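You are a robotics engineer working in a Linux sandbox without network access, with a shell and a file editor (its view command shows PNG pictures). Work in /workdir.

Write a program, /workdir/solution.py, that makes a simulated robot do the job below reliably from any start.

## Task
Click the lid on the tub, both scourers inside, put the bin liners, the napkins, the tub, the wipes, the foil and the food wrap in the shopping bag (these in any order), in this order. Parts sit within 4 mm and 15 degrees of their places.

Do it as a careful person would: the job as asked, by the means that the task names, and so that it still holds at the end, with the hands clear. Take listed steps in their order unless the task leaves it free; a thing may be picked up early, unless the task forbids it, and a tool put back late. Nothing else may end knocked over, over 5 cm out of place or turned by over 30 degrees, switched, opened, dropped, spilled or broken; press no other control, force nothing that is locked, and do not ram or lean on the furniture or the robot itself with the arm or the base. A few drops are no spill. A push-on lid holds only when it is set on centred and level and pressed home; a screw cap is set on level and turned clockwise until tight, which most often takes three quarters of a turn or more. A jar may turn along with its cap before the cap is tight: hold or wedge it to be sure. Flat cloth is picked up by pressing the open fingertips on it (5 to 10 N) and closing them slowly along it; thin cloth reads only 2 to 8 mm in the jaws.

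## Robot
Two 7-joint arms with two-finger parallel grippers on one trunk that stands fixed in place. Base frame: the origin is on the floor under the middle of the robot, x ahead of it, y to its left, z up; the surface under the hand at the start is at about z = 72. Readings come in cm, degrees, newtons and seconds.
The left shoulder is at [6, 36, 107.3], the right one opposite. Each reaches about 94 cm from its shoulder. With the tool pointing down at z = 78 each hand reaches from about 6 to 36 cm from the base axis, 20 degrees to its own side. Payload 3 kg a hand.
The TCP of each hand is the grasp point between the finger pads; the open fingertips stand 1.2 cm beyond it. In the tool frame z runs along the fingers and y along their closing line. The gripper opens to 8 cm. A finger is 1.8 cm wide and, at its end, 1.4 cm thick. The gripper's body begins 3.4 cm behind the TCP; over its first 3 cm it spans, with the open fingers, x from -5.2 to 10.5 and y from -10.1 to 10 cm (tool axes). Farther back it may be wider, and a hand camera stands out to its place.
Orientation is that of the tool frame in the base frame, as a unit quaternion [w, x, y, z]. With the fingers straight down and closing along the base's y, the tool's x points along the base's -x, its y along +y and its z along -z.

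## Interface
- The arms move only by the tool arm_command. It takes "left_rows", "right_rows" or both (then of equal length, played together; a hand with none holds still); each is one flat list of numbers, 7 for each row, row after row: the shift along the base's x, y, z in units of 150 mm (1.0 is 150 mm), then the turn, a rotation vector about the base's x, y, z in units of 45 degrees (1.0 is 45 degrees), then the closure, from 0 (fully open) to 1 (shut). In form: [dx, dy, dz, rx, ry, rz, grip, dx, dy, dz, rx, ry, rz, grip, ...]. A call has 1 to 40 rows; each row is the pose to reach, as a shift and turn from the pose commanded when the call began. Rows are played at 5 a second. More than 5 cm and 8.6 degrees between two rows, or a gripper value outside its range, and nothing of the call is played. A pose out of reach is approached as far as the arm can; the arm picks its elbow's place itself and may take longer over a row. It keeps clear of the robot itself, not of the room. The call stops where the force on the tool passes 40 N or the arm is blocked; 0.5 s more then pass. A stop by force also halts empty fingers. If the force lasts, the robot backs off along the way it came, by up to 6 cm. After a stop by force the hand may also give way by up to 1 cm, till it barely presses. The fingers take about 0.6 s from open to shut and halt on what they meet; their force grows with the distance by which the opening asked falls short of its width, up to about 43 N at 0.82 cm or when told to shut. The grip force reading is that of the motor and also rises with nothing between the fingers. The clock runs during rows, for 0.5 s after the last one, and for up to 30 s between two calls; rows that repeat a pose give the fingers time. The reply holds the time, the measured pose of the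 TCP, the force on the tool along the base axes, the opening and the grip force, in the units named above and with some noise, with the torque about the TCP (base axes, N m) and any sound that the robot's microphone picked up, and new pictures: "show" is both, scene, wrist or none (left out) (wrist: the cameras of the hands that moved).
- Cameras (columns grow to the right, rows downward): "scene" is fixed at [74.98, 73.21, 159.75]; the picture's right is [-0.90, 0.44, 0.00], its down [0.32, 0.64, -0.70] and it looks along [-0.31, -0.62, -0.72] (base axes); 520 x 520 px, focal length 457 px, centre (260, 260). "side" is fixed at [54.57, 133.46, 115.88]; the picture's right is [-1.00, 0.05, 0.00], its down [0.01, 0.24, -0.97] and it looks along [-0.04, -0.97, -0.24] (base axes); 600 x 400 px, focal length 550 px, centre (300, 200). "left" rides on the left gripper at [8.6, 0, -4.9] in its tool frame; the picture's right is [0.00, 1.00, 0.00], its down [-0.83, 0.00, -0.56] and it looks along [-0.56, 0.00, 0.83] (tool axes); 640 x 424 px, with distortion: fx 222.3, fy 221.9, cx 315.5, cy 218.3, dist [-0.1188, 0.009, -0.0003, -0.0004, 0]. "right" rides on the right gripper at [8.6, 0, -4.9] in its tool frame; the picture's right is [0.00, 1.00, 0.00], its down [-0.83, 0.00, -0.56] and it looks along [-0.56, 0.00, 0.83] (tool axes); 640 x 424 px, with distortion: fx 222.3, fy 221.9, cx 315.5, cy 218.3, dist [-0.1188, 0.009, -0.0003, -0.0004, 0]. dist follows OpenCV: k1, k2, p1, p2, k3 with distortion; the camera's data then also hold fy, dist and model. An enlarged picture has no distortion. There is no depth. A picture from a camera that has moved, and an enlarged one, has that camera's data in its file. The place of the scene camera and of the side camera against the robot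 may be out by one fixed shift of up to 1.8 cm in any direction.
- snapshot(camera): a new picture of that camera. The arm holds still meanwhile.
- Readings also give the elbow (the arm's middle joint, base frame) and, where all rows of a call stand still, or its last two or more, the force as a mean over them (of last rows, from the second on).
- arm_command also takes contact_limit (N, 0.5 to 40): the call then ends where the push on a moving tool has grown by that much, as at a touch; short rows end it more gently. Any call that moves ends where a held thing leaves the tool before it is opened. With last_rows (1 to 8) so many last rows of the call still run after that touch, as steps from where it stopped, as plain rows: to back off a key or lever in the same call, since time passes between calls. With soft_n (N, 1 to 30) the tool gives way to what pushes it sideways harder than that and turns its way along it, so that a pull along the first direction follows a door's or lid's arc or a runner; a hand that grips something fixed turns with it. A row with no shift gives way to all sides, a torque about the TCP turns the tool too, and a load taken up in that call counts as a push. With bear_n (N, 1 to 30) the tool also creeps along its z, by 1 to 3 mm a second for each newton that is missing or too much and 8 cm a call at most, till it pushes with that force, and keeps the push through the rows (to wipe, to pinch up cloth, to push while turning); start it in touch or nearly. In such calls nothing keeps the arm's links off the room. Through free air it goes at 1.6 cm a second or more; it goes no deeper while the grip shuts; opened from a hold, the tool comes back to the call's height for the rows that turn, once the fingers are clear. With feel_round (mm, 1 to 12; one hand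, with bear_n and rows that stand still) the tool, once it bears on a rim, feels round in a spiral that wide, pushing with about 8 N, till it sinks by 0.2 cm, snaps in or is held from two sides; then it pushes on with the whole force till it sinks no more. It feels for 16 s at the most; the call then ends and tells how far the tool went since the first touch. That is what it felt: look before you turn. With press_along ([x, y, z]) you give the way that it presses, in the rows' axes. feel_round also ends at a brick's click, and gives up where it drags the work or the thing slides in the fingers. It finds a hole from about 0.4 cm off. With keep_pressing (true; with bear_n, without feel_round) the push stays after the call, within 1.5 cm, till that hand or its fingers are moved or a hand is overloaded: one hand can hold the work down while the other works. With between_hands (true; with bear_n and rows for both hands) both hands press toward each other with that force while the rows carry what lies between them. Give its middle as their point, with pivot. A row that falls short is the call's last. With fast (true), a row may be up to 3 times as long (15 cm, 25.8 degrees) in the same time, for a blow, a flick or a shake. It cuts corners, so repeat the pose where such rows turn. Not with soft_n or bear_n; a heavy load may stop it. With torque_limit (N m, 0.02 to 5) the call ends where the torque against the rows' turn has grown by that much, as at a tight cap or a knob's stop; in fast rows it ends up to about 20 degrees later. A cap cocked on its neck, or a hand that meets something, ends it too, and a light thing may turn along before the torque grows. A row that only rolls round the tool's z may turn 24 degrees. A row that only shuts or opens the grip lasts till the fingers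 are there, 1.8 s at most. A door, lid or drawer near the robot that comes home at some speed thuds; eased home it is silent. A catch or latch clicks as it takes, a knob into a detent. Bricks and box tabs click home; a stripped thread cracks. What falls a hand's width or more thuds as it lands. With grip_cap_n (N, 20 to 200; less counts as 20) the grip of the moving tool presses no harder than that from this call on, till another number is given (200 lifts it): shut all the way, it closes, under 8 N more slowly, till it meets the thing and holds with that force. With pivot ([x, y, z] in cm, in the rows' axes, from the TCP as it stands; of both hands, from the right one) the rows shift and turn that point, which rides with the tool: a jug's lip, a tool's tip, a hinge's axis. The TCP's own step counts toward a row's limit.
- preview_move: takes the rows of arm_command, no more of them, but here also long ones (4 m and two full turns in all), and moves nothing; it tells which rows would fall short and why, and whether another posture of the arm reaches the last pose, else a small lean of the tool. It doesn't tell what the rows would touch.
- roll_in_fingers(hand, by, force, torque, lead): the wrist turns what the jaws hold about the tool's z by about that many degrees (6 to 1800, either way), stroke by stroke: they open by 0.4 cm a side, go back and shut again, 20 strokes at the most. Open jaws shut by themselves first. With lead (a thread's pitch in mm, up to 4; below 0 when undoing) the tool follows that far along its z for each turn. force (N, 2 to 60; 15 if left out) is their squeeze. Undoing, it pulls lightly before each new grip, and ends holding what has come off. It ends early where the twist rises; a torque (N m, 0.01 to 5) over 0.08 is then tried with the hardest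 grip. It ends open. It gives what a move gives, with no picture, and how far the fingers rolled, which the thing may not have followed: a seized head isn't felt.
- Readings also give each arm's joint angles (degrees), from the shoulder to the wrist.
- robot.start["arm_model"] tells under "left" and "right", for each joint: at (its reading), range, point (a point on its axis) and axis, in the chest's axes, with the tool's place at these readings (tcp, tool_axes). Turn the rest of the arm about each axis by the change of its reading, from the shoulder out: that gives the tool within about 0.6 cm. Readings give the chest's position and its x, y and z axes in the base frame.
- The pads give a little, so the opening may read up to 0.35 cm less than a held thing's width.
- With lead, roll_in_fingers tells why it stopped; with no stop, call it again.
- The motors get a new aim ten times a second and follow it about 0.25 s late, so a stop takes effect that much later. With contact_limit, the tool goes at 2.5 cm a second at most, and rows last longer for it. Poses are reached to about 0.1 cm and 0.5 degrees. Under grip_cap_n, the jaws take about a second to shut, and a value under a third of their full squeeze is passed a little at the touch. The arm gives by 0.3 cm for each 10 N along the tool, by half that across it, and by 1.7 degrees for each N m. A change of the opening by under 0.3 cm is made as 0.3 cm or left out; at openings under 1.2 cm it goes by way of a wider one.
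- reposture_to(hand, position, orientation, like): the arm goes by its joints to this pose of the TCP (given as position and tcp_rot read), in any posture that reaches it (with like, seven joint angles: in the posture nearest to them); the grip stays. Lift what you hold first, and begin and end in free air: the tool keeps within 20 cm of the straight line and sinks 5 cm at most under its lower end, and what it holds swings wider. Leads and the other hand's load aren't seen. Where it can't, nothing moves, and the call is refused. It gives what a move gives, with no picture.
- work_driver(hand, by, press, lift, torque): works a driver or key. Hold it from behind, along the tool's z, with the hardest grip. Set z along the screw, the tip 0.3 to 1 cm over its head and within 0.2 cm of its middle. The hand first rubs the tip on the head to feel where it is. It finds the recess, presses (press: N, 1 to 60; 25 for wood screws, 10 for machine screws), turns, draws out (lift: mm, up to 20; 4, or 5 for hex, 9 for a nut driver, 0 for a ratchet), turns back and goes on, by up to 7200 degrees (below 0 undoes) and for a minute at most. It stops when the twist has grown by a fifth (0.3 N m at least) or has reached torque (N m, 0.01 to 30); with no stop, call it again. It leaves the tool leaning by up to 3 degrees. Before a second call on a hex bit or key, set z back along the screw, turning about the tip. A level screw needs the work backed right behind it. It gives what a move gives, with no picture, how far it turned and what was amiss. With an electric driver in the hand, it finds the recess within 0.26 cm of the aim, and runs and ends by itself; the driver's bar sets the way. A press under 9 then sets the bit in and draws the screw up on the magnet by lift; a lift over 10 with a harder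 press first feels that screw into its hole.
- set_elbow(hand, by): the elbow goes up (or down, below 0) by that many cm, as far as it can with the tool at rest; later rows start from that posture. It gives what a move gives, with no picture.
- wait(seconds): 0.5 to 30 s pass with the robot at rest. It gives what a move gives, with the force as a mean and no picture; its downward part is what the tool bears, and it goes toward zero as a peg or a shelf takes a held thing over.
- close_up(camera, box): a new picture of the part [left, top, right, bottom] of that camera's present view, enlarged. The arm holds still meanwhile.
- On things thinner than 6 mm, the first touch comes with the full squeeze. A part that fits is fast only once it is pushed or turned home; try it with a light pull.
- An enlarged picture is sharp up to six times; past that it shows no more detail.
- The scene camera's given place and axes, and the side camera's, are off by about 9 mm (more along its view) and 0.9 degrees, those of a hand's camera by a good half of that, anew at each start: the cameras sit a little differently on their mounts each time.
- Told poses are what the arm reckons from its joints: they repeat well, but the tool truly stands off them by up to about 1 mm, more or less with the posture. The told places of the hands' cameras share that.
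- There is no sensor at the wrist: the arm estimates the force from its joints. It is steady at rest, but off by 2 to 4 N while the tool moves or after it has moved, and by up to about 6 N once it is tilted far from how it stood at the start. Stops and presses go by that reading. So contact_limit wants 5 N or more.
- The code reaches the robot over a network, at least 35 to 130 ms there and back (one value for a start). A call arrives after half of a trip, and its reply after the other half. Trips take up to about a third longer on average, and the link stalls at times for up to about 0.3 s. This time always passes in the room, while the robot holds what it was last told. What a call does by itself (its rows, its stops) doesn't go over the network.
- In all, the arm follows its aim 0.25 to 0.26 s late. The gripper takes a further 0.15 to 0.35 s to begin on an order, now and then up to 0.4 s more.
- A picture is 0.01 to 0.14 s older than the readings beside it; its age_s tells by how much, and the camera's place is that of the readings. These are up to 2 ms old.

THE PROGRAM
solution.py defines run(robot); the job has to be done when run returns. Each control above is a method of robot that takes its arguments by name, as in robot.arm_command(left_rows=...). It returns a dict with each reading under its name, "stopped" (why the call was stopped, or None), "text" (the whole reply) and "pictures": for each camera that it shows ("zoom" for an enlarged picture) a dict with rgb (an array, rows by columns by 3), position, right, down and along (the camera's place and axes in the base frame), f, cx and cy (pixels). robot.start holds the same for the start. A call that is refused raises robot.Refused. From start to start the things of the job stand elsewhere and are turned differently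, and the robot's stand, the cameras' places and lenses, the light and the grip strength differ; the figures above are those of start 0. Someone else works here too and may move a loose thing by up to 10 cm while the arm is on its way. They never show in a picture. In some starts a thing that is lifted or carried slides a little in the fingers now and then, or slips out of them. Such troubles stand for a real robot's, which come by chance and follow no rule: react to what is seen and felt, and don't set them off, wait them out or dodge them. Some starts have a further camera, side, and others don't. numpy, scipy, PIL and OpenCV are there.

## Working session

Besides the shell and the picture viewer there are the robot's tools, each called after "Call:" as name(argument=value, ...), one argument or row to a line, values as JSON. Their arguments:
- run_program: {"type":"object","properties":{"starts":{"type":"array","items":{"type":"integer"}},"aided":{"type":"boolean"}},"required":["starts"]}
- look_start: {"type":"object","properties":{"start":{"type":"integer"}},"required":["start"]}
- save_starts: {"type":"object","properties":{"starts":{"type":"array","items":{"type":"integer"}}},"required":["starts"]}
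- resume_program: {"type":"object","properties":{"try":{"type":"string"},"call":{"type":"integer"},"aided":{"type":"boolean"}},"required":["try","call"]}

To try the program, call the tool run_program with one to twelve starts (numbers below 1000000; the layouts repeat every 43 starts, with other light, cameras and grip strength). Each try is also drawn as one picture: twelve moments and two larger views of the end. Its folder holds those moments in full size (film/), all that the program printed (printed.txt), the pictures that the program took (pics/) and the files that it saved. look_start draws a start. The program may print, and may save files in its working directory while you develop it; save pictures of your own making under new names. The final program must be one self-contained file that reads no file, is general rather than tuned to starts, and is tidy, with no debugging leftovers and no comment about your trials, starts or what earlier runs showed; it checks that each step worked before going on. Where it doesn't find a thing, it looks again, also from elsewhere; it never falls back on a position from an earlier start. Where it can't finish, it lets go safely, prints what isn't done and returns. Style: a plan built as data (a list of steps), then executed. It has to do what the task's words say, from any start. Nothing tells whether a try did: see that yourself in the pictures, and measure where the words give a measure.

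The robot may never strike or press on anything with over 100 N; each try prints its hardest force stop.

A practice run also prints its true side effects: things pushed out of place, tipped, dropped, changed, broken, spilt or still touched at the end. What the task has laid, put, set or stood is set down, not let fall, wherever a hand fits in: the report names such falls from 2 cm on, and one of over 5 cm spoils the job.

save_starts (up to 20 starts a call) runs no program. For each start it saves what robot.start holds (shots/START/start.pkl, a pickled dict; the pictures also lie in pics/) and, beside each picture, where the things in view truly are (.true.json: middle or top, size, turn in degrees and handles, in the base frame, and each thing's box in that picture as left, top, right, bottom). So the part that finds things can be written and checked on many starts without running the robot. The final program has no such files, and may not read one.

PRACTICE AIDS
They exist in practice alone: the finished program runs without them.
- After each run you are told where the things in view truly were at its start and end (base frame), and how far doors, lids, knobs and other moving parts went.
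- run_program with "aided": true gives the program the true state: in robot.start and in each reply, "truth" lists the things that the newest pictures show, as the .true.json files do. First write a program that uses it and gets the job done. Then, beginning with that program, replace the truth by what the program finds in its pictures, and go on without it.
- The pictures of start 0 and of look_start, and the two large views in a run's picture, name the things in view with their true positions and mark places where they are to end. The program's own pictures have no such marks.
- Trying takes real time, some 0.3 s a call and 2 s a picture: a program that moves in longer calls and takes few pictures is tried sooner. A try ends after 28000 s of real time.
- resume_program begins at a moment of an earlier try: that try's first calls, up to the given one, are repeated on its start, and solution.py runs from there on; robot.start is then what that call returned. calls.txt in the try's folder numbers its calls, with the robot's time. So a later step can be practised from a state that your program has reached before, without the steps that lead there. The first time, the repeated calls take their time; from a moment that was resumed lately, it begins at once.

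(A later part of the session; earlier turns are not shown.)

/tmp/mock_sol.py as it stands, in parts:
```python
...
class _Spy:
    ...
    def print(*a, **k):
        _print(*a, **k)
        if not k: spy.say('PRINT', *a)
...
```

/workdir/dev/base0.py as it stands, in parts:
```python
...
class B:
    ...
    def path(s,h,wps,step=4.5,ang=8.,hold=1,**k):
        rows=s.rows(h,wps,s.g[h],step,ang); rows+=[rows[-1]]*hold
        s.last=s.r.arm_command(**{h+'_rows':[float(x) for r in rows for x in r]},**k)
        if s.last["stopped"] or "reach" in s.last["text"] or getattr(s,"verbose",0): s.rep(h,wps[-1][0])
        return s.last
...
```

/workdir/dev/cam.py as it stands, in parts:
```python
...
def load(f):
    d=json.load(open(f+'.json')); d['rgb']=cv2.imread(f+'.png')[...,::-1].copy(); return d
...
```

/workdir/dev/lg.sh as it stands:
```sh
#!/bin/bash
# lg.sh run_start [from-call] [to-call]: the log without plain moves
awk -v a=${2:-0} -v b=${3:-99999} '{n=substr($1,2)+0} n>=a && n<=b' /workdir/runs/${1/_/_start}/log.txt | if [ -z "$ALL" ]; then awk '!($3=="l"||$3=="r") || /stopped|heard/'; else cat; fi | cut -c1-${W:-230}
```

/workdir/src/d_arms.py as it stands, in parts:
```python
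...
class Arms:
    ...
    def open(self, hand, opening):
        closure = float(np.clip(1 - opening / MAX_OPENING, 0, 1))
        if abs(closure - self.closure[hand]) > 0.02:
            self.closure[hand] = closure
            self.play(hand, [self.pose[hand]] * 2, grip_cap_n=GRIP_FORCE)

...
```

```bash
cd /workdir; W=260 dev/lg.sh 124_1089 0 215 | grep -v LASTLOOK
```

```text
#0 t=0 ===== survey []
#0 t=0 seen 1.2s table (62.7,-4.3,0) d0.91  
#0 t=0 seen 1.1s   
#1 t=0 viewpoint 0.0s right [ 55.6  -4.3 112.1] y0 p0 r0
#4 t=7.7 seen 2.8s foil (43.2,-40.3,100) d0.49; food wra (50.9,-37.3,271) d0.78; wipes (68.7,-40.3,66) d0.55; lid (68.8,25.0,146) d0.49; first sc (49.3,33.1,1) d0.50; bag (51.7,-3.9,0) d0.30  droop [1]
#5 t=7.7 viewpoint 0.0s right [ 51.2 -37.3 112.1] y-0 p0 r0
#7 t=13.8 seen 1.3s foil (43.1,-40.5,100) d0.31; food wra (50.8,-37.6,270) d0.31; wipes (68.6,-40.4,66) d0.40; napkins (72.4,-21.4,26) d0.46  
#8 t=13.8 viewpoint 0.0s left [ 51.   28.7 112.1] y0 p0 r0
#11 t=19.7 seen 1.6s lid (68.9,24.9,146) d0.40; first sc (49.4,32.5,2) d0.31; bin line (47.9,22.4,84) d0.31; second s (40.4,15.4,5) d0.33  
#11 t=19.7 ===== find_things []
#12 t=19.7 viewpoint 0.0s left [ 40.1  27.7 105.1] y0 p0 r0
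#14 t=22.8 seen 0.9s first sc (49.5,32.6,1) d0.31; bin line (47.9,22.4,84) d0.30; second s (40.4,15.6,4) d0.30  
#15 t=22.8 viewpoint 0.0s left [ 68.1  27.8 105.1] y0 p0 r0
#17 t=26.0 seen 1.9s lid (68.9,24.8,146) d0.28; tub (69.8,9.2,56) d0.34  
#17 t=26.0 ===== seat_scourer [1]
#18 t=26.0 viewpoint 0.0s left [73.9  9.2 97.1] y0 p0 r0
#20 t=30.0 seen 2.2s lid (68.9,24.8,146) d0.27; napkins (72.3,-21.5,26) d0.43; tub (69.6,9.2,56) d0.22  
#20 t=30.0 free_spots 6.1s tub ('left', 'right') 80
#22 t=30.0 transfer 3.1s tub left c2.5 [70.3 10.2 73.6] y56 p15 r0 o8.0 1.2 step[0. 8.]
#24 t=44.2 seen 0.9s lid (68.9,24.8,146) d0.26; bin line (48.0,22.4,85) d0.30; second s (40.3,15.6,6) d0.30  
#26 t=44.2 transfer 0.2s tub left c2.3 [70.3 10.2 73.6] y56 p15 r0 o8.0 1.2 step[0. 8.]
#28 t=47.3 seen 1.2s first sc (49.6,32.5,2) d0.31; tub (69.6,9.3,56) d0.14  
#30 t=47.3 transfer 0.2s tub left c2.2 [70.3 10.3 73.6] y56 p15 r0 o8.0 1.2 step[0. 8.]
#38 t=59.6 placement 0.1s tub left c0.7 [77.8 14.8 73.6] y60 p15 r0 o8.0 1.2 step[0. 0.]
#40 t=61.0 seen 1.0s lid (68.9,24.8,145) d0.26  
#41 t=61.0 placement 0.1s tub left c0.7 [77.8 14.8 73.6] y60 p15 r0 o8.0 1.2 step[0. 0.]
#48 t=70.9 seen 1.0s tub (76.8,14.1,63) d0.14  
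#50 t=70.9 transfer 0.2s first scourer left c0.3 [49.6 32.5 74.6] y60 p0 r0 o6.8 0.0 step[0. 0.]
#53 t=76.4 seen 0.2s lid (68.9,24.8,145) d0.26; first sc (49.5,32.6,2) d0.23; bin line (47.9,22.5,85) d0.22  
#55 t=76.4 transfer 0.2s first scourer left c0.3 [49.5 32.6 74.6] y60 p0 r0 o6.8 0.0 step[0. 0.]
#57 t=78.7 seen 1.6s first sc (49.5,32.5,0) d0.15  
#59 t=78.7 transfer 0.2s first scourer left c0.2 [49.5 32.5 74.6] y60 p0 r0 o6.8 0.0 step[0. 0.]
#68 t=92.0 placement 0.1s first scourer left c0.2 [77.9 16.2 75.5] y63 p0 r0 o6.8 0.0 step[0. 0.]
#71 t=96.4 seen 0.2s lid (68.9,24.9,146) d0.26  
#72 t=96.4 placement 0.1s first scourer left c0.1 [77.9 16.2 75.5] y63 p0 r0 o6.8 0.0 step[0. 0.]
#74 t=98.5 seen 1.1s lid (68.9,24.8,146) d0.25; tub (76.8,14.1,63) d0.14  
#75 t=98.5 placement 0.1s first scourer left c0.1 [77.9 16.2 75.5] y63 p0 r0 o6.8 0.0 step[0. 0.]
#82 t=108.2 seen 0.9s tub (76.8,13.9,63) d0.14 {'first scourer': 1} 
#82 t=108.2 ===== seat_scourer [2]
#82 t=108.2 transfer 0.7s second scourer None
#82 t=108.2 free_spots 1.3s second scourer ['left'] 80
#83 t=108.2 preview right hand would fall short: row 1, 2, 3, 4 (row 1: the arm would meet the other arm; short by 17.9 cm and 9.0 degrees; another posture of the arm reaches the last pose)
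#87 t=118.1 transfer 1.5s second scourer right c7.5 [40.3 15.6 74.6] y-30 p-28 r0 o4.8 0.0 step[0. 8.]
#89 t=123.8 seen 2.2s second s (40.4,15.7,4) d0.25 {'first scourer': 1} 
#91 t=123.8 transfer 0.2s second scourer right c6.5 [40.4 15.7 74.6] y-30 p-28 r0 o4.7 0.0 step[0. 8.]
#93 t=128.1 seen 2.5s second s (40.3,15.7,4) d0.25 {'first scourer': 1} 
#95 t=128.1 transfer 0.2s second scourer right c5.9 [40.3 15.7 74.6] y-30 p-28 r0 o4.8 0.0 step[0. 8.]
#104 t=144.1 placement 0.1s second scourer right c0.7 [41.1 29.7 74.6] y0 p-28 r0 o6.8 0.0 step[0. 0.]
#106 t=145.9 seen 1.7s  {'first scourer': 1} 
#107 t=145.9 placement 0.1s second scourer right c0.6 [41.1 29.7 74.6] y0 p-28 r0 o6.8 0.0 step[0. 0.]
#114 t=156.4 seen 1.7s second s (41.1,29.8,2) d0.17 {'first scourer': 1} 
#115 t=156.4 preview left hand would fall short: row 1, 2, 3, 4 (row 1: the arm would meet the other arm; short by 5.7 cm and 0.0 degrees; no clear posture reaches the last pose from here; it does with the tool turned by [0.0, 30.0, 0.0] degrees about the base
#119 t=165.6 transfer 0.6s second scourer left c1.1 [41.1 29.8 74.6] y0 p0 r0 o6.8 0.0 step[0. 0.]
#122 t=169.8 seen 0.3s  {'first scourer': 1} 
#124 t=169.8 transfer 0.1s second scourer left c0.5 [41.1 29.7 74.6] y-0 p0 r0 o6.8 0.0 step[0. 0.]
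#126 t=172.2 seen 1.4s second s (41.2,29.7,2) d0.15 {'first scourer': 1} 
#128 t=172.2 transfer 0.1s second scourer left c0.4 [41.2 29.7 74.6] y0 p0 r0 o6.8 0.0 step[0. 0.]
#137 t=185.5 placement 0.0s second scourer left c0.4 [75.7 11.8 75.5] y-117 p0 r0 o6.8 0.0 step[0. 0.]
#140 t=191.5 seen 0.2s lid (68.9,24.9,146) d0.25 {'first scourer': 1} 
#141 t=191.5 placement 0.0s second scourer left c0.1 [75.7 11.8 75.5] y-117 p0 r0 o6.8 0.0 step[0. 0.]
#143 t=193.7 seen 1.0s lid (68.9,24.9,146) d0.20 {'first scourer': 1} 
#144 t=193.7 placement 0.0s second scourer left c0.0 [75.7 11.9 75.5] y-117 p0 r0 o6.8 0.0 step[0. 0.]
#151 t=203.6 seen 1.3s lid (68.9,24.9,146) d0.20; tub (76.8,14.1,63) d0.14 {'first scourer': 1, 'second scourer': -1} 
#151 t=203.6 ===== set_lid_on []
#153 t=203.6 transfer 0.0s lid left c0.3 [68.9 24.9 74.2] y-34 p0 r0 o8.0 0.0 step[0. 0.]
#157 t=211.5 seen 1.5s  {'first scourer': 1, 'second scourer': -1} 
#159 t=211.5 transfer 0.0s lid left c0.4 [68.9 24.9 74.2] y-34 p0 r0 o8.0 0.0 step[0. 0.]
#161 t=215.0 seen 1.7s lid (68.8,24.9,146) d0.15 {'first scourer': 1, 'second scourer': -1} 
#163 t=215.0 transfer 0.0s lid left c0.3 [68.8 24.9 74.2] y-34 p0 r0 o8.0 0.0 step[0. 0.]
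#169 t=224.9 l 2 [68.75, 24.88, 74.25] F [0.1, -0.5, 3.0] w 5.39 ff 27.4 q [25, 47, -15, 104, 21, 32, -37]  stopped in row 2 (left hand): the held thing left the tool; the commanded pose is now the measured one
#173 t=228.2 placement 0.0s lid left c0.2 [77.  14.4 76.3] y-117 p0 r0 o8.0 0.0 step[0. 0.]
#175 t=231.6 seen 1.0s  {'first scourer': 1, 'second scourer': -1} 
#176 t=231.6 placement 0.0s lid left c0.1 [77.  14.4 76.3] y-117 p0 r0 o8.0 0.0 step[0. 0.]
#178 t=235.3 PRINT Setback: the lid slipped out
#178 t=235.3 ===== recover []
#181 t=239.2 seen 0.4s closed t (77.0,14.3,63) d0.23  
#181 t=239.2 ===== click_lid []
#184 t=240.6 seen 0.4s   
#187 t=242.9 seen 0.9s closed t (76.9,14.3,63) d0.15  
#203 t=268.4 l 19 [76.67, 13.4, 77.53] F [0.3, 1.2, 2.6] w 3.01 ff 0.1 q [18, 57, 0, 74, 0, 49, -100] {'contact_limit': 24} heard: snap stopped in row 19 (left hand): the force on the tool changed by as much as was asked; the commanded pose now lies on the row
#207 t=272.5 seen 1.2s closed t (76.6,13.6,62) d0.16  
#207 t=272.5 ===== fold_handle_out []
#209 t=275.6 viewpoint 0.0s left [ 50.8  -5.5 112.1] y-120 p0 r0
#211 t=278.0 seen 1.2s bag (51.7,-3.9,-0) d0.30  droop [1]
#212 t=278.0 handle_arc 0.0s left [55.2 -3.9 85.4] y-90 p0 r-20 [29.7 -3.8 88. ] y-90 p0 r0
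```

```bash
cd /workdir; python3 - <<'E'
import json,glob,numpy as np,os
for f in sorted(glob.glob('runs/123_start1089/pics/*.json'))[:60]:
    d=json.load(open(f))
    if 'position' not in d: print(f,list(d)); continue
    p,r,dn,a=[np.array(d[k],float) for k in('position','right','down','along')]
    y=r; x=-0.83*dn-0.56*a; z=-0.56*dn+0.83*a
    tcp=p-8.6*x+4.9*z
    print(os.path.basename(f),tcp.round(1),'yaw',round(np.degrees(np.arctan2(-x[1],-x[0]))),'z',z.round(2))
E
```

```text
000_left.json [ 65.8  17.1 121.5] yaw 0 z [ 0. -0. -1.]
000_right.json [ 55.5 -22.3 111.7] yaw 0 z [ 0. -0. -1.]
000_scene.json [ 29.4  65.1 140.4] yaw 105 z [ 0.25 -0.96 -0.15]
000_side.json [  73.8 -123.1  126. ] yaw 104 z [-0.23  0.96  0.18]
005_right.json [ 55.7  -4.3 112.1] yaw 0 z [ 0. -0. -1.]
009_right.json [ 51.2 -37.4 112.1] yaw 0 z [ 0.01  0.01 -1.  ]
014_left.json [ 51.   28.8 112. ] yaw 0 z [ 0.  0. -1.]
017_left.json [ 40.2  27.8 104.9] yaw 0 z [ 0.01 -0.   -1.  ]
021_left.json [ 68.2  27.8 105. ] yaw 0 z [ 0.  0. -1.]
024_left.json [73.9  9.2 96.9] yaw 0 z [ 0.  0. -1.]
029_left.json [70.4 18.2 97.8] yaw 57 z [-0.13 -0.21 -0.97]
034_left.json [70.5 18.3 80.7] yaw 57 z [-0.14 -0.21 -0.97]
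039_left.json [70.3 10.4 77.1] yaw 57 z [-0.15 -0.21 -0.97]
048_left.json [77.8 14.9 80.6] yaw 60 z [-0.12 -0.22 -0.97]
058_left.json [77.7 14.9 80.7] yaw 60 z [-0.12 -0.22 -0.97]
063_left.json [77.9 14.7 80.7] yaw 60 z [ 0.01  0.   -1.  ]
068_left.json [77.9 14.7 77. ] yaw 60 z [ 0.  0. -1.]
077_left.json [77.9 14.9 80.7] yaw 60 z [ 0.01 -0.   -1.  ]
086_left.json [77.8 14.8 80.6] yaw 60 z [-0.    0.01 -1.  ]
092_left.json [49.5 32.4 97.8] yaw 60 z [ 0. -0. -1.]
097_left.json [49.5 32.7 81.7] yaw 60 z [ 0.    0.01 -1.  ]
103_left.json [49.6 32.6 78.1] yaw 60 z [ 0.    0.01 -1.  ]
113_left.json [78.5 15.8 97.8] yaw 60 z [ 0.  0. -1.]
116_left.json [78.6 15.9 82.6] yaw 60 z [ 0.    0.01 -1.  ]
125_left.json [78.5 15.9 82.6] yaw 60 z [ 0.01 -0.   -1.  ]
130_left.json [77.9 14.7 80.7] yaw 60 z [ 0.  0. -1.]
136_left.json [77.9 14.7 77.1] yaw 60 z [ 0.  0. -1.]
144_left.json [77.8 14.9 80.7] yaw 60 z [ 0.01  0.   -1.  ]
153_left.json [77.8 14.9 80.7] yaw 60 z [-0.  0. -1.]
158_left.json [78.  14.8 80.7] yaw 60 z [ 0.01  0.01 -1.  ]
163_left.json [77.9 14.8 77.1] yaw 60 z [-0.  0. -1.]
171_left.json [77.9 14.8 80.8] yaw 60 z [ 0.01 -0.   -1.  ]
180_left.json [77.8 14.8 80.7] yaw 60 z [ 0.  0. -1.]
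184_left.json [77.9 14.9 80.6] yaw 60 z [-0.01  0.01 -1.  ]
190_left.json [77.9 14.7 77.1] yaw 60 z [ 0.01  0.   -1.  ]
198_left.json [77.8 14.9 80.7] yaw 60 z [ 0.01  0.   -1.  ]
206_left.json [77.8 14.9 80.8] yaw 60 z [ 0.  0. -1.]
212_left.json [40.4 23.6 97.8] yaw -30 z [ 0.23 -0.13 -0.96]
216_left.json [40.6 23.5 97.9] yaw -60 z [ 0.13 -0.22 -0.97]
221_left.json [40.5 23.6 81.7] yaw -60 z [ 0.13 -0.23 -0.97]
225_left.json [40.4 23.8 81.7] yaw -30 z [ 0.23 -0.13 -0.97]
231_left.json [40.3 15.9 78.2] yaw -30 z [ 0.22 -0.13 -0.97]
236_left.json [40.4 23.9 96.9] yaw -30 z [ 0.24 -0.13 -0.96]
250_left.json [40.2 15.7 97. ] yaw -30 z [ 0.01  0.   -1.  ]
255_left.json [40.5 23.7 97.9] yaw -30 z [ 0.23 -0.13 -0.97]
259_left.json [40.5 23.7 81.6] yaw -30 z [ 0.23 -0.13 -0.97]
272_left.json [41.1 29.7 81.6] yaw -60 z [ 0.13 -0.23 -0.97]
280_left.json [41.2 29.7 81.7] yaw -60 z [ 0.13 -0.23 -0.97]
285_left.json [41.1 29.7 81.6] yaw -60 z [ 0.   -0.01 -1.  ]
298_left.json [76.3 11.7 98. ] yaw -120 z [ 0. -0. -1.]
301_left.json [76.1 11.7 82.5] yaw -120 z [-0.   -0.01 -1.  ]
309_left.json [76.2 11.9 82.5] yaw -120 z [ 0. -0. -1.]
316_left.json [68.9 25.  97.9] yaw -34 z [ 0. -0. -1.]
320_left.json [68.9 24.9 81.3] yaw -34 z [ 0. -0. -1.]
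325_left.json [68.8 24.9 77.7] yaw -34 z [ 0.01 -0.   -1.  ]
334_left.json [77.5 14.2 83.4] yaw -120 z [ 0.   -0.01 -1.  ]
342_left.json [77.5 14.2 83.4] yaw -120 z [-0. -0. -1.]
343_left.json [77.5 14.2 83.4] yaw -120 z [-0. -0. -1.]
346_left.json [77.3 14.  81.1] yaw -119 z [-0. -0. -1.]
350_left.json [77.3 13.9 77.5] yaw -120 z [-0.01 -0.   -1.  ]
```

```bash
cd /workdir; cat src/e_eyes.py
```

```text
# --------------------------------------------------------------------------- seeing

# Hue, its tolerance and the least saturation of each product colour.
COLOURS = {'blue': (219, 14, 0.3), 'pale blue': (222, 22, 0.09), 'amber': (46, 7, 0.35), 'yellow': (56, 9, 0.25),
           'lime': (92, 22, 0.25), 'green': (146, 22, 0.16), 'teal': (192, 16, 0.13)}
CAMERA_AXIS = unit(vec(-0.56, 0.0, 0.83))
STRONG_MATCH, GOOD_MATCH, POOR_MATCH = 0.78, 0.58, 0.4
SHAPE_SLACK = 0.3       # how far a real outline may stray from its model


def ramp(values, low, high):
    return np.clip((values - low) / (high - low), 0, 1)


def camera_roll(degrees):
    return Rotation.from_rotvec(degrees * CAMERA_AXIS, degrees=True).as_matrix()


class View:
    """One picture of a hand camera: its geometry, and maps of the cues that tell things apart.

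    The mounting is how the camera sits off its told place: a shift in the tool's frame, and a roll.
    """

    def __init__(self, picture, pose, mounting=(0.0, 0.0, 0.0, 0.0)):
        self.pose = pose
        turn = pose.axes @ camera_roll(mounting[3]) @ pose.axes.T
        self.eye = picture['position'] + pose.axes @ mounting[:3]
        self.axes = np.array([picture['right'], picture['down'], picture['along']]) @ turn.T
        self.lens = np.array([[picture['f'], 0, picture['cx']], [0, picture['fy'], picture['cy']], [0, 0, 1]])
        self.distortion = np.asarray(picture['dist'], float)
        rgb = cv2.GaussianBlur(picture['rgb'].astype(np.float32), (0, 0), 0.8) + 4
        sample = rgb[:2 * len(rgb) // 3:4, ::4].reshape(-1, 3)
        sample = sample[sample.sum(1) >= np.percentile(sample.sum(1), 40)]
        cast = np.median(sample / sample.mean(1, keepdims=True), axis=0)
        self.rgb = rgb / (cast * np.median(sample.mean(1)))
        self.hsv = cv2.cvtColor(self.rgb, cv2.COLOR_RGB2HSV)
        self.light = np.log(self.rgb.mean(2))
        self.cues = {'dark': -self.light, **dict.fromkeys(('light', 'edge', 'crease'), 3 * self.light)}

    def cue(self, name):
        if name not in self.cues:
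            hue, saturation = self.hsv[..., 0], self.hsv[..., 1]
            if name == 'black':
                cue = ramp(-self.light, 0.5, 1.3) * (1 - ramp(saturation, 0.15, 0.3))
            elif name == 'steel':
                grain = np.abs(self.light - cv2.GaussianBlur(self.light, (0, 0), 2.0))
                grain = cv2.morphologyEx(grain, cv2.MORPH_CLOSE, np.ones((3, 3)))
                cue = ramp(cv2.medianBlur(grain, 5), 0.02, 0.08) * (1 - ramp(saturation, 0.15, 0.3))
            else:
                middle, tolerance, least = COLOURS[name]
                off = np.abs(nearest_turn(hue - middle, 0))
                cue = (1 - ramp(off, 0.6 * tolerance, 1.4 * tolerance)) * ramp(saturation, 0.4 * least, 1.6 * least)
            self.cues[name] = cue.astype(np.float32)
        return self.cues[name]

    def sample(self, cue, pixels):
        return cv2.remap(self.cue(cue), pixels.astype(np.float32), None, cv2.INTER_LINEAR,
                         borderMode=cv2.BORDER_REPLICATE)

    def project(self, points):
        ahead = (points - self.eye) @ self.axes.T
        flat = ahead[:, :2] / np.maximum(ahead[:, 2:], 0.1)
        spread = (flat ** 2).sum(1, keepdims=True)
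        flat = flat * (1 + self.distortion[0] * spread + self.distortion[1] * spread ** 2)
        return flat * self.lens.diagonal()[:2] + self.lens[:2, 2]

    def on_level(self, pixels, z):
        """Where the rays through the pixels meet that height; far off for those that do not."""
        flat = cv2.undistortPoints(np.reshape(pixels, (-1, 1, 2)).astype(float), self.lens, self.distortion)[:, 0]
        rays = np.column_stack([flat, np.ones(len(flat))]) @ self.axes
        return self.eye + rays * (z - self.eye[2]) / np.minimum(rays[:, 2:], -0.01)

    def in_frame(self, pixels):
        return ((pixels > 3) & (pixels < np.subtract(self.light.shape[::-1], 4))).all(1)

    def outline(self, corners, number):
        """Points along the outline of a convex shape as this camera sees it, and their tangents."""
        rays = corners - self.eye
        ahead = unit((rays / np.linalg.norm(rays, axis=1, keepdims=True)).mean(0))
        right = unit(np.cross(self.axes[1], ahead))
        flat = rays @ np.transpose([right, np.cross(ahead, right)]) / np.maximum(rays @ ahead, 0.01)[:, None]
        ring = corners[cv2.convexHull(flat.astype(np.float32), returnPoints=False)[:, 0]]
        sides = np.roll(ring, -1, axis=0) - ring
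        lengths = np.linalg.norm(sides, axis=1)
        along = (np.arange(number) + 0.5) * lengths.sum() / number
        side = np.searchsorted(lengths.cumsum(), along)
        tangents = sides[side] / lengths[side, None]
        return ring[side] + tangents * (along - (lengths.cumsum() - lengths)[side])[:, None], tangents

    def steps(self, cue, pixels, normals, offsets):
        """How well the cue steps down going outwards, at half-pixel offsets along each normal."""
        def beside(by):
            return self.sample(cue, pixels[:, None] + (offsets + by)[:, None] * normals[:, None])

        step = beside(-1.5) - beside(1.5)
        if cue == 'crease':
            step = np.minimum(beside(-3.5), beside(3.5) + 0.1) - beside(0.0)
        step = np.abs(step) if cue == 'edge' else np.maximum(step, 0)
        return 1.3 * step / (step + 0.35)


@dataclass
class Match:
    values: np.ndarray = None
    score: float = 0.0      # how much of the outlines in sight the picture bears out
    weakest: float = 0.0    # the score of the part that fits worst
    seen: float = 0.0       # how much is in sight of the part that is most hidden
    solid: Solid = None

    @property
    def merit(self):
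        return (self.score + self.weakest) / 2 * min(1.0, 0.55 + 0.55 * self.seen)

    @property
    def is_sure(self):
        return self.merit > GOOD_MATCH and self.solid.doubt < UNCHECKED

    def merged(self, known, period=180):
        """The place that the match and what was known give together, unless the thing has moved."""
        if known is None:
            return self.solid
        solid = replace(self.solid, yaw=nearest_turn(self.solid.yaw, known.yaw, period))
        shift, turn = known.centre - solid.centre, known.yaw - solid.yaw
        moved = np.linalg.norm(shift) + np.radians(abs(turn)) * abs(solid.size[0] - solid.size[1]) / 2
        if moved > 2 * (solid.doubt + known.doubt):
            return solid
        share = 1 / (1 + (known.doubt / solid.doubt) ** 4)
        return replace(solid, centre=solid.centre + share * shift, yaw=solid.yaw + share * turn,
                       doubt=min(solid.doubt, known.doubt), proof=max(solid.proof, known.proof))


@lru_cache(maxsize=None)
def lattice(dimensions):
    return np.array(sorted(product(range(-4, 5), repeat=dimensions), key=np.linalg.norm), float)


def match(view, parts, place, values, spans, in_sight, rounds=4):
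    """Search ever more finely for the values that lay the parts' outlines on the picture.

    Each part is a cue and the corners of a convex shape; place(values) gives their turn and shift.
    """
    values, strides, found = np.array(values, float), np.array(spans, float) / 4, None
    start, trials = values, lattice(len(values))
    for _ in range(rounds):
        turn, shift = place(values)
        points, tangents = (np.vstack(rows) for rows in zip(*(view.outline(corners @ turn.T + shift, 60)
                                                              for _, corners in parts)))
        pixels = view.project(points)
        shown = view.in_frame(pixels) & in_sight(points)
        if shown.mean() < 0.15:
            return Match(values)
        points, pixels, part = points[shown], pixels[shown], np.flatnonzero(shown) // 60
        normals = (view.project(points + 0.01 * tangents[shown]) - pixels) @ [[0, -1], [1, 0]]
        normals /= np.linalg.norm(normals, axis=1, keepdims=True) + 1e-9
        own = (points - shift) @ turn
        moves = np.array([5 * ((view.project(own @ moved.T + to) - pixels) * normals).sum(1)
                          for moved, to in map(place, values + np.diag(strides) / 5)])
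        reach = int(min(8 * np.abs(moves).sum(0).max() + 2, 200))
        offsets = np.arange(-reach, reach + 1) / 2
        steps = np.vstack([view.steps(parts[i][0], pixels[part == i], normals[part == i], offsets)
                           for i in np.unique(part)])
        slack = max(1.5 * np.linalg.norm(moves, axis=0).mean(),
                    SHAPE_SLACK * view.lens[0, 0] / np.linalg.norm(points - view.eye, axis=1).mean())
        hill = -(np.arange(-int(2 * slack), int(2 * slack) + 1)[None] / (2 * slack)) ** 2
        steps = ndimage.grey_dilation(steps, structure=0.8 * hill, mode='nearest')
        index = np.clip(np.rint(2 * trials @ moves).astype(int) + reach, 0, 2 * reach)
        support = steps[np.arange(len(steps)), index]
        tried = values + trials * strides
        best = (support.mean(1) - 0.01 * (((tried - start) / spans) ** 2).sum(1)).argmax()
        values, support = tried[best], support[best]
        scores = [support[part == i].mean() for i in np.unique(part) if (part == i).sum() >= 12]
        found = Match(values, support.mean(), min(scores, default=0.0), shown.reshape(-1, 60).mean(1).min())
        strides = strides / 2.6
    return found


def slab(length, width, heights, radius=0.0, shift=0.0):
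    """Corners of a block with rounded upright edges."""
    arc = [radius * (heading(angle)[:2] - 1) + [length / 2, width / 2] for angle in (0, 30, 60, 90)]
    corners = [(shift + a * x, b * y, z) for (x, y), a, b, z in product(arc, (1, -1), (1, -1), heights)]
    return np.unique(corners, axis=0)


def drum(start, end, radius):
    return np.array([(x, *(radius * heading(angle)[:2])) for x in (start, end) for angle in range(0, 360, 15)])


def ball(radius, height):
    levels = np.linspace(-height / 2, height / 2, 9)
    return np.vstack([drum(z, z, np.sqrt(radius ** 2 - z ** 2))[::2, ::-1] for z in levels])


TUB = np.vstack([slab(10.6, 5.6, (-1.05, 0.45), 0.8), slab(10.1, 5.2, (1.05,), 0.8)])
SCOURER = [('steel', ball(2.25, 3.4)), ('edge', ball(1.9, 3.4))]
LINERS = np.vstack([drum(-4.2, 4.2, 2.2), drum(-3.9, 3.9, 2.5)])
NAPKINS = slab(10.7, 5.3, (-1.9, 1.9), 0.3)
# The outlines by which each thing is known, about its middle; the first is the one searched for.
LOOKS = {
    'tub': [('blue', TUB)],
    'lid': [('amber', slab(4.9, 2.2, (1.45,)))],
    'closed tub': [('amber', slab(4.9, 2.2, (2.2,))), ('pale blue', TUB - 1.15 * UP)],
    'first scourer': SCOURER,
    'second scourer': SCOURER,
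    'bin liners': [('black', LINERS), ('edge', LINERS)],
    'napkins': [('teal', NAPKINS), ('edge', NAPKINS)],
    'wipes': [('lime', np.vstack([slab(12.5, 5.7, (0.0,)), slab(8.8, 5.0, (-1.4, 1.4))]))],
    'foil': [('green', slab(4.9, 4.0, (2.1,), shift=8.25)), ('edge', slab(21.4, 4.2, (2.1,)))],
    'food wrap': [('yellow', drum(3.0, 10.3, 2.1)), ('edge', drum(-10.3, 10.3, 2.1))],
}
# A box that has fallen onto its side or its top shows a stripe along an upper edge instead of its mark.
OVERTURNED_LOOKS = {'foil': [('green', slab(21.4, 0.6, (1.5, 2.1)) + [0, 1.8, 0]), LOOKS['foil'][1]]}
BAG_LOOK = [('light', slab(19.9, 30.1, (-8.9,))), ('crease', slab(20.6, 30.8, (-8.9,)))]
HANDLE_LOOK = [('light', np.array([(-2.3 + 7.1 * x, 7.2 * y, 7.9 - 3.0 * x)
                                   for x, y, _ in map(heading, range(-90, 91, 15))]))]
TABLE_LOOK = [('light', slab(*TABLE.size[:2], (0.0,)))]
PADS = [('dark', np.array(list(product((0.87,), side * vec(4.0, 4.9), (-0.5, 0.94))))) for side in (1, -1)]


def ways_up(name):
    """Whether the thing is looked for upright only, or also overturned."""
    return (False, True) if name in OVERTURNED_LOOKS else (False,)


def best_of(matches):
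    return max(matches, key=lambda found: found.merit, default=Match())


class Sight:
    """What one picture shows of the world."""

    def __init__(self, view, world, opening, load):
        self.view, self.world = view, world
        self.hand = [Solid(vec(0, 0, -7.0), 0.0, vec(4.4, 20.4, 7.2))]
        self.hand += [Solid(vec(0, side * (opening / 2 + out), z), 0.0, vec(2.2, width, height))
                      for side in (1, -1) for out, width, z, height in ((0.7, 1.8, 0.1, 2.6), (1.8, 2.0, -2.3, 2.6))]
        self.held = [replace(load.grip.held(load.solid, view.pose), size=load.solid.size + 0.8)] if load else []

    def past_hand(self, points):
        pose = self.view.pose
        eye, points = ((part - pose.at) @ pose.axes for part in (self.view.eye, points))
        return ~np.any([box.hides(eye, points) for box in self.hand], axis=0)

    def past_bag(self, points):
        bag, eye = self.world.bag, self.view.eye
        if bag is None:
            return True
        if bag.distance(eye) < 0:
            return bag.distance(points) < 0.2
        at_rim = points + (eye - points) * ((bag.top - points[:, 2]) / (eye[2] - points[:, 2]))[:, None]
        through_top = (np.abs(bag.inner(at_rim)[:, :2]) < bag.size[:2] / 2 - 0.7).all(1) & (eye[2] > bag.top)
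        return np.where(bag.distance(points) < 0.2, through_top, ~bag.hides(eye, points, 0.3))

    def past_things(self, *ignored):
        """A test of which points nothing hides, but for the things named."""
        world = self.world
        solids = self.held + [solid for solid in world.others(*ignored) if solid.doubt < LOST]
        solids += [world.from_bag(solid) for name, solid in world.packed.items() if name not in ignored]

        def in_sight(points):
            shown = self.past_hand(points) & ('bag' in ignored or self.past_bag(points))
            for solid in solids:
                shown &= ~solid.hides(self.view.eye, points, -0.2)
            return shown
        return in_sight

    def fit(self, parts, solid, span, in_sight, rounds=4, turn=10.0, pivot=0.0):
        """Shift and turn a level solid, about a point along it, till its outlines match."""
        def place(values):
            return about(2, values[2]), vec(*values[:2], solid.centre[2]) - pivot * heading(values[2])

        found = match(self.view, parts, place, [*solid.outer([pivot, 0, 0])[:2], solid.yaw], (span, span, turn),
                      in_sight, rounds)
        centre = place(found.values)[1]
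        away = self.view.eye - centre
        doubt = (0.05 + 0.006 * (away @ away) / max(away[2], 1.0)) / max(found.seen, 0.1) ** 2
        found.solid = replace(solid, centre=centre, yaw=found.values[2], doubt=doubt, proof=found.merit)
        return found

    def best_fit(self, parts, guesses, span, in_sight, turn=10.0, pivot=0.0):
        rough = sorted((self.fit(parts, guess, span, in_sight, 1, turn, pivot) for guess in guesses),
                       key=lambda found: -found.merit)
        return best_of(self.fit(parts, found.solid, span / 2, in_sight, 4, turn, pivot) for found in rough[:4])

    def table(self):
        guesses = [TABLE.at(x, y, 0.0) for x in range(40, 91, 10) for y in range(-40, 41, 10)]
        return self.best_fit(TABLE_LOOK, guesses, 6.0, self.past_hand, turn=4.0)

    def bag(self):
        """Match the bag's floor, which shows from above the opening and keeps its shape."""
        known, eye, in_sight = self.world.bag, self.view.eye, self.past_things('bag')
        if eye[2] < TRAVEL_Z or known and (np.abs(known.inner(eye)[:2]) > known.size[:2] / 2 + 4).any():
            return Match()
        found = self.fit(BAG_LOOK, known, 1.5, in_sight, turn=3.0) if known else Match()
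        if found.merit < GOOD_MATCH:
            guesses = [BAG.at(*eye[:2] + (x, y), self.world.table.yaw + turn)
                       for x, y, turn in product(range(-12, 13, 4), range(-16, 17, 4), (0, 14, -14))]
            found = self.best_fit(BAG_LOOK, guesses, 2.6, in_sight, turn=8.0)
        if found.merit < GOOD_MATCH + 0.06:
            return Match()
        from_high = eye[2] > found.solid.top + 20 and found.seen > 0.85
        return replace(found, solid=replace(found.solid, doubt=0.3 if from_high else 0.9))

    def drooping_handles(self):
        """The handles whose bows lie over the opening; None unless seen from high above it."""
        def droops(bag):
            return self.fit(HANDLE_LOOK, bag, 1.2, lambda points: bag.inner(points)[:, 0] > -0.8, 2, 4.0).score > 0.78

        bag, eye = self.world.bag, self.view.eye
        if eye[2] < bag.top + 20 or (np.abs(bag.inner(eye)[:2]) > bag.size[:2] / 2 + 2).any():
            return None
        return [side for side, turn in ((1, 0), (-1, 180)) if droops(replace(bag, yaw=bag.yaw + turn))]

    def clear_view(self, name, on_wall=False):
        ignored = ('tub', *SCOURERS) if name in SCOURERS else ('tub', name) if name == 'closed tub' else (name,)
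        return self.past_things('bag', *ignored) if on_wall else self.past_things(*ignored)

    def would_show(self, name, solid):
        """Whether the thing could not be missed, were it there."""
        eye, points = self.view.eye, solid.surface()
        shown = self.view.in_frame(self.view.project(points)) & self.clear_view(name)(points)
        for handle in self.world.handles():
            shown &= ~handle.hides(eye, points) | (handle.distance(eye) < 0)
        away = eye - solid.centre
        return shown.mean() > 0.8 and away @ away < 65 * away[2]

    def track(self, name, solid, span=1.5):
        """Match the thing near where it should be."""
        in_sight = self.clear_view(name, name in self.world.loose and self.world.is_on_wall(solid))
        parts = OVERTURNED_LOOKS[name][1:] if solid.overturned else LOOKS[name]
        fits = [self.fit(parts, replace(solid, yaw=solid.yaw + flip), span, in_sight)
                for flip in range(0, KINDS[name].period, 180)]
        if name == 'closed tub' and fits[0].merit < STRONG_MATCH:
            # A loose lid may lie askew: its label and the tub are matched apart, and the jaws aim between them.
            label, tub = (self.fit([part], solid, span, in_sight) for part in LOOKS[name])
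            midway = tub.solid.shifted((label.solid.centre - tub.solid.centre) / 2)
            fits.append(replace(tub, weakest=min(label.score, tub.score), solid=midway))
        return best_of(fits)

    def search(self, name, bottom, is_possible, on_wall=False, overturned=False):
        """Match the thing, lying at that height, wherever its colour shows."""
        parts = (OVERTURNED_LOOKS if overturned else LOOKS)[name]
        cue, corners = parts[0]
        pivot, kind, in_sight = corners[:, 0].mean(), KINDS[name], self.clear_view(name, on_wall)
        mask = (self.view.cue(cue) > 0.5).astype(np.uint8)
        mask = mask if overturned else cv2.morphologyEx(mask, cv2.MORPH_OPEN, np.ones((3, 3)))
        pixels = 2 * np.argwhere(mask[::2, ::2])[:, ::-1]
        if len(pixels) < 4:
            return Match()
        spots = self.view.on_level(pixels, bottom + kind.size[2] / 2 + corners[:, 2].mean())
        spots = spots[(self.world.table.distance(spots * [1, 1, 0] + TABLE_Z * UP) < 0.5) & in_sight(spots)]
        _, cell, counts = np.unique(spots[:, :2] // 3.0, axis=0, return_inverse=True, return_counts=True)
        yaws = (0,) if name in SCOURERS else range(0, kind.period, 20)
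        shifts = (0.0, -5.5, 5.5) if overturned else (0.0, -2.8, 2.8) if name == 'bin liners' else (pivot,)
        guesses = []
        for index in np.argsort(-counts)[:24 if name in SCOURERS else 12]:
            middle = spots[cell.ravel() == index].mean(0)
            guesses += [replace(kind.at(*(middle - shift * heading(yaw))[:2], yaw, bottom), overturned=overturned)
                        for yaw, shift in product(yaws, shifts)]
        found = self.best_fit(parts, filter(is_possible, guesses), 2.4, in_sight, 12.0, pivot)
        if name == 'closed tub' and found.solid and found.merit < STRONG_MATCH:
            found = self.track(name, found.solid, 2.0)
        return found if found.solid and is_possible(found.solid) else Match()


class Eyes:
    """Keeps the world up to date from the hand cameras' pictures."""

    def __init__(self, robot, world, arms):
        self.robot, self.world, self.arms = robot, world, arms
        self.mountings = {hand: [] for hand in SHOULDERS}

    def calibrate(self, hand, picture):
        """Find how the camera sits on its mount from where the open finger pads show."""
        view = View(picture, self.arms.pose[hand])

        def place(mounting):
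            back, axes = camera_roll(-mounting[3]), view.pose.axes
            return axes @ back, view.pose.at + axes @ (CAMERA_AT - back @ (CAMERA_AT + mounting[:3]))

        def fit(guess, rounds):
            return match(view, PADS, place, guess, (0.7, 0.7, 1.0, 1.2), lambda points: True, rounds)

        rough = sorted((fit((0.8 * x, 0.8 * y, 1.3 * z, 0), 2) for x, y, z in product((-1, 0, 1), repeat=3)),
                       key=lambda found: -found.merit)
        found = best_of(fit(found.values, 5) for found in rough[:3])
        if found.score > 0.72:
            self.mountings[hand].append(found.values)

    def look(self, hand, load=None, picture=None):
        """The sight from that hand's camera."""
        opening = self.arms.width(hand)
        picture = picture or self.robot.snapshot(camera=hand)['pictures'][hand]
        if opening > MAX_OPENING - 0.1 and len(self.mountings[hand]) < 5:
            self.calibrate(hand, picture)
        view = View(picture, self.arms.pose[hand], np.median(self.mountings[hand] or [np.zeros(4)], axis=0))
        return Sight(view, self.world, opening, load)

    def has_moved(self, hand, name):
        known = self.world.loose[name]
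        found = self.look(hand).track(name, known)
        return found.merit < POOR_MATCH or found.is_sure and np.linalg.norm(found.solid.centre - known.centre) > 0.9

    def sees_lid_in_hand(self, hand):
        """Whether the lid's label shows between the fingers."""
        view = self.look(hand).view
        label = shell((-1.5, 1.5), (-1.0, 1.0), (-0.75, -0.75), 0.25) @ view.pose.axes.T + view.pose.at
        return view.sample('amber', view.project(label)[None]).mean() > 0.2

    def observe(self, hand, load=None, picture=None):
        """Learn from a picture of that hand's camera; returns where the camera was."""
        world, sight = self.world, self.look(hand, load, picture)
        if world.table is None:
            found = sight.table()
            world.table = found.solid if found.merit > GOOD_MATCH else None
        if world.table:
            self.update_bag(sight)
        if world.bag:
            self.update_things(sight, load and load.name)
        return sight.view.eye

    def update_bag(self, sight):
        world, found = self.world, sight.bag()
        if found.is_sure:
            world.bag = found.merged(world.bag)
        if world.bag and world.drooping is None:
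            world.drooping = sight.drooping_handles()

    def update_things(self, sight, held):
        world = self.world
        if world.is_lost('lid') and 'tub' in world.loose and len(world.seated) == len(SCOURERS):
            self.check_for_lid_on_tub(sight)
        names = [name for name in world.unbagged() if name != held]
        for name in sorted(names, key=lambda name: -KINDS[name].size[0]):
            if name not in SCOURERS:
                self.update_loose(sight, name)
        if world.is_lost('closed tub'):
            self.check_for_bare_tub(sight)
        self.update_scourers(sight, [name for name in SCOURERS if name != held])
        for name, solid in list(world.loose.items()):
            if world.knows(name) and solid.bottom < TABLE_Z + 0.1 and not self.has_room(name, solid, solid.proof):
                world.lose(name, solid)
        for name in list(world.packed):
            self.update_packed(sight, name)

    def has_room(self, name, solid, proof):
        """Whether the thing could lie there. One thing can pass for part of another, so the
        better proof counts; scourers, which print resembles, give way to all else."""
        world, axis = self.world, solid.outer(np.outer((-0.5, 0, 0.5), (solid.size[0] - solid.size[1], 0, 0)))
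        rivals = [other for other in world.others(name, *SCOURERS * (name not in SCOURERS))
                  if other.doubt < LOST and (name in SCOURERS or other.proof >= proof)]
        return (world.on_table(solid, -2.0) and all(other.distance(axis).min() > 0.8 for other in rivals)
                and (world.bag.distance(axis).min() > 0.8 or proof >= STRONG_MATCH and world.is_on_wall(solid)))

    def search_table(self, sight, name):
        def is_on_tub(solid):
            return world.loose['tub'].distance(solid.centre) < 2.0 and all(
                world.pocket(end).distance(solid.centre) > 1.0 for end in world.seated.values())

        def has_room(solid):
            return self.has_room(name, solid, min(solid.proof, STRONG_MATCH))

        world = self.world
        found = sight.search(name, TABLE_Z, has_room)
        if name in SCOURERS and world.knows('tub') and not world.knows(name) and not found.is_sure:
            found = sight.search(name, world.loose['tub'].top - 0.5, is_on_tub)
        if world.is_lost(name) and found.merit < STRONG_MATCH:
            found = best_of([found] + [sight.search(name, TABLE_Z, has_room, on_wall=True, overturned=overturned)
                                       for overturned in ways_up(name)])
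        return found

    def search_bag(self, sight, name):
        def has_room(solid):
            return world.is_in_bag(solid) and gap(solid.centre[None], others) > 0.5

        world = self.world
        if world.bag.distance(sight.view.eye * [1, 1, 0] + TABLE_Z * UP) > 2:
            return Match()
        others = [world.from_bag(solid) for other, solid in world.packed.items() if other != name]
        layers = [TABLE_Z + BAG_FLOOR, *{round(solid.top): solid.top for solid in others}.values()]
        return best_of(sight.search(name, bottom, has_room, overturned=overturned)
                       for bottom, overturned in product(layers, ways_up(name)))

    def update_loose(self, sight, name):
        world = self.world
        known = world.loose[name] if world.knows(name) else None
        found = sight.track(name, known) if known else Match()
        unproven = not known or known.proof < STRONG_MATCH
        if found.merit < STRONG_MATCH and (unproven or np.linalg.norm(sight.view.eye - known.centre) < 60):
            elsewhere = self.search_table(sight, name)
            if elsewhere.is_sure and elsewhere.merit > found.merit + 0.05 and (
                    not known or elsewhere.merit > known.proof + 0.1
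                    or np.linalg.norm(elsewhere.solid.centre - known.centre) < 12):
                found = elsewhere
        if found.is_sure:
            world.loose[name] = found.merged(known, KINDS[name].period)
        elif known and found.merit < POOR_MATCH and sight.would_show(name, known):
            world.loose[name] = replace(known, doubt=LOST)
        elif world.is_lost(name):
            found = self.search_bag(sight, name)
            if found.is_sure and found.seen > 0.85:
                world.loose[name] = found.solid

    def check_for_lid_on_tub(self, sight):
        tub = self.world.loose['tub']
        if sight.track('closed tub', KINDS['closed tub'].at(*tub.centre[:2], tub.yaw)).is_sure:
            self.world.cover()

    def check_for_bare_tub(self, sight):
        found = self.search_table(sight, 'tub')
        if found.is_sure and found.merit > STRONG_MATCH:
            self.world.uncover()
            self.world.loose['tub'] = found.solid
            self.update_loose(sight, 'lid')

    def update_scourers(self, sight, names):
        """Note which pockets of the open tub are filled, and follow the scourers that are in none."""
        world = self.world
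        for end in (1, -1) if world.knows('tub') else ():
            pocket = world.pocket(end)
            found = sight.track(SCOURERS[0], pocket, 1.2)
            doubt, off = found.solid.doubt, np.linalg.norm(found.solid.centre - pocket.centre)
            sitter = next((name for name in world.seated if world.seated[name] == end), None)
            missing = [name for name in names if name in world.loose
                       and (not world.knows(name) or pocket.distance(world.loose[name].centre) < 0)]
            if sitter and doubt < 0.25 and (found.merit < 0.47 or found.merit > 0.7 and off > 1.0):
                del world.seated[sitter]
                world.lose(sitter, pocket)
            elif missing and not sitter and doubt < 0.3 and found.merit > 0.5 and off < 0.4 + 2 * doubt:
                del world.loose[missing[0]]
                world.seated[missing[0]] = end
        for name in names:
            if name not in world.seated:
                self.update_loose(sight, name)

    def update_packed(self, sight, name):
        world = self.world
        known = world.from_bag(world.packed[name])
        found = sight.track(name, known, 2.0)
        if not found.is_sure and known.doubt >= UNCHECKED:
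            found = self.search_bag(sight, name)
        if found.is_sure:
            world.pack(name, found.merged(known))
```

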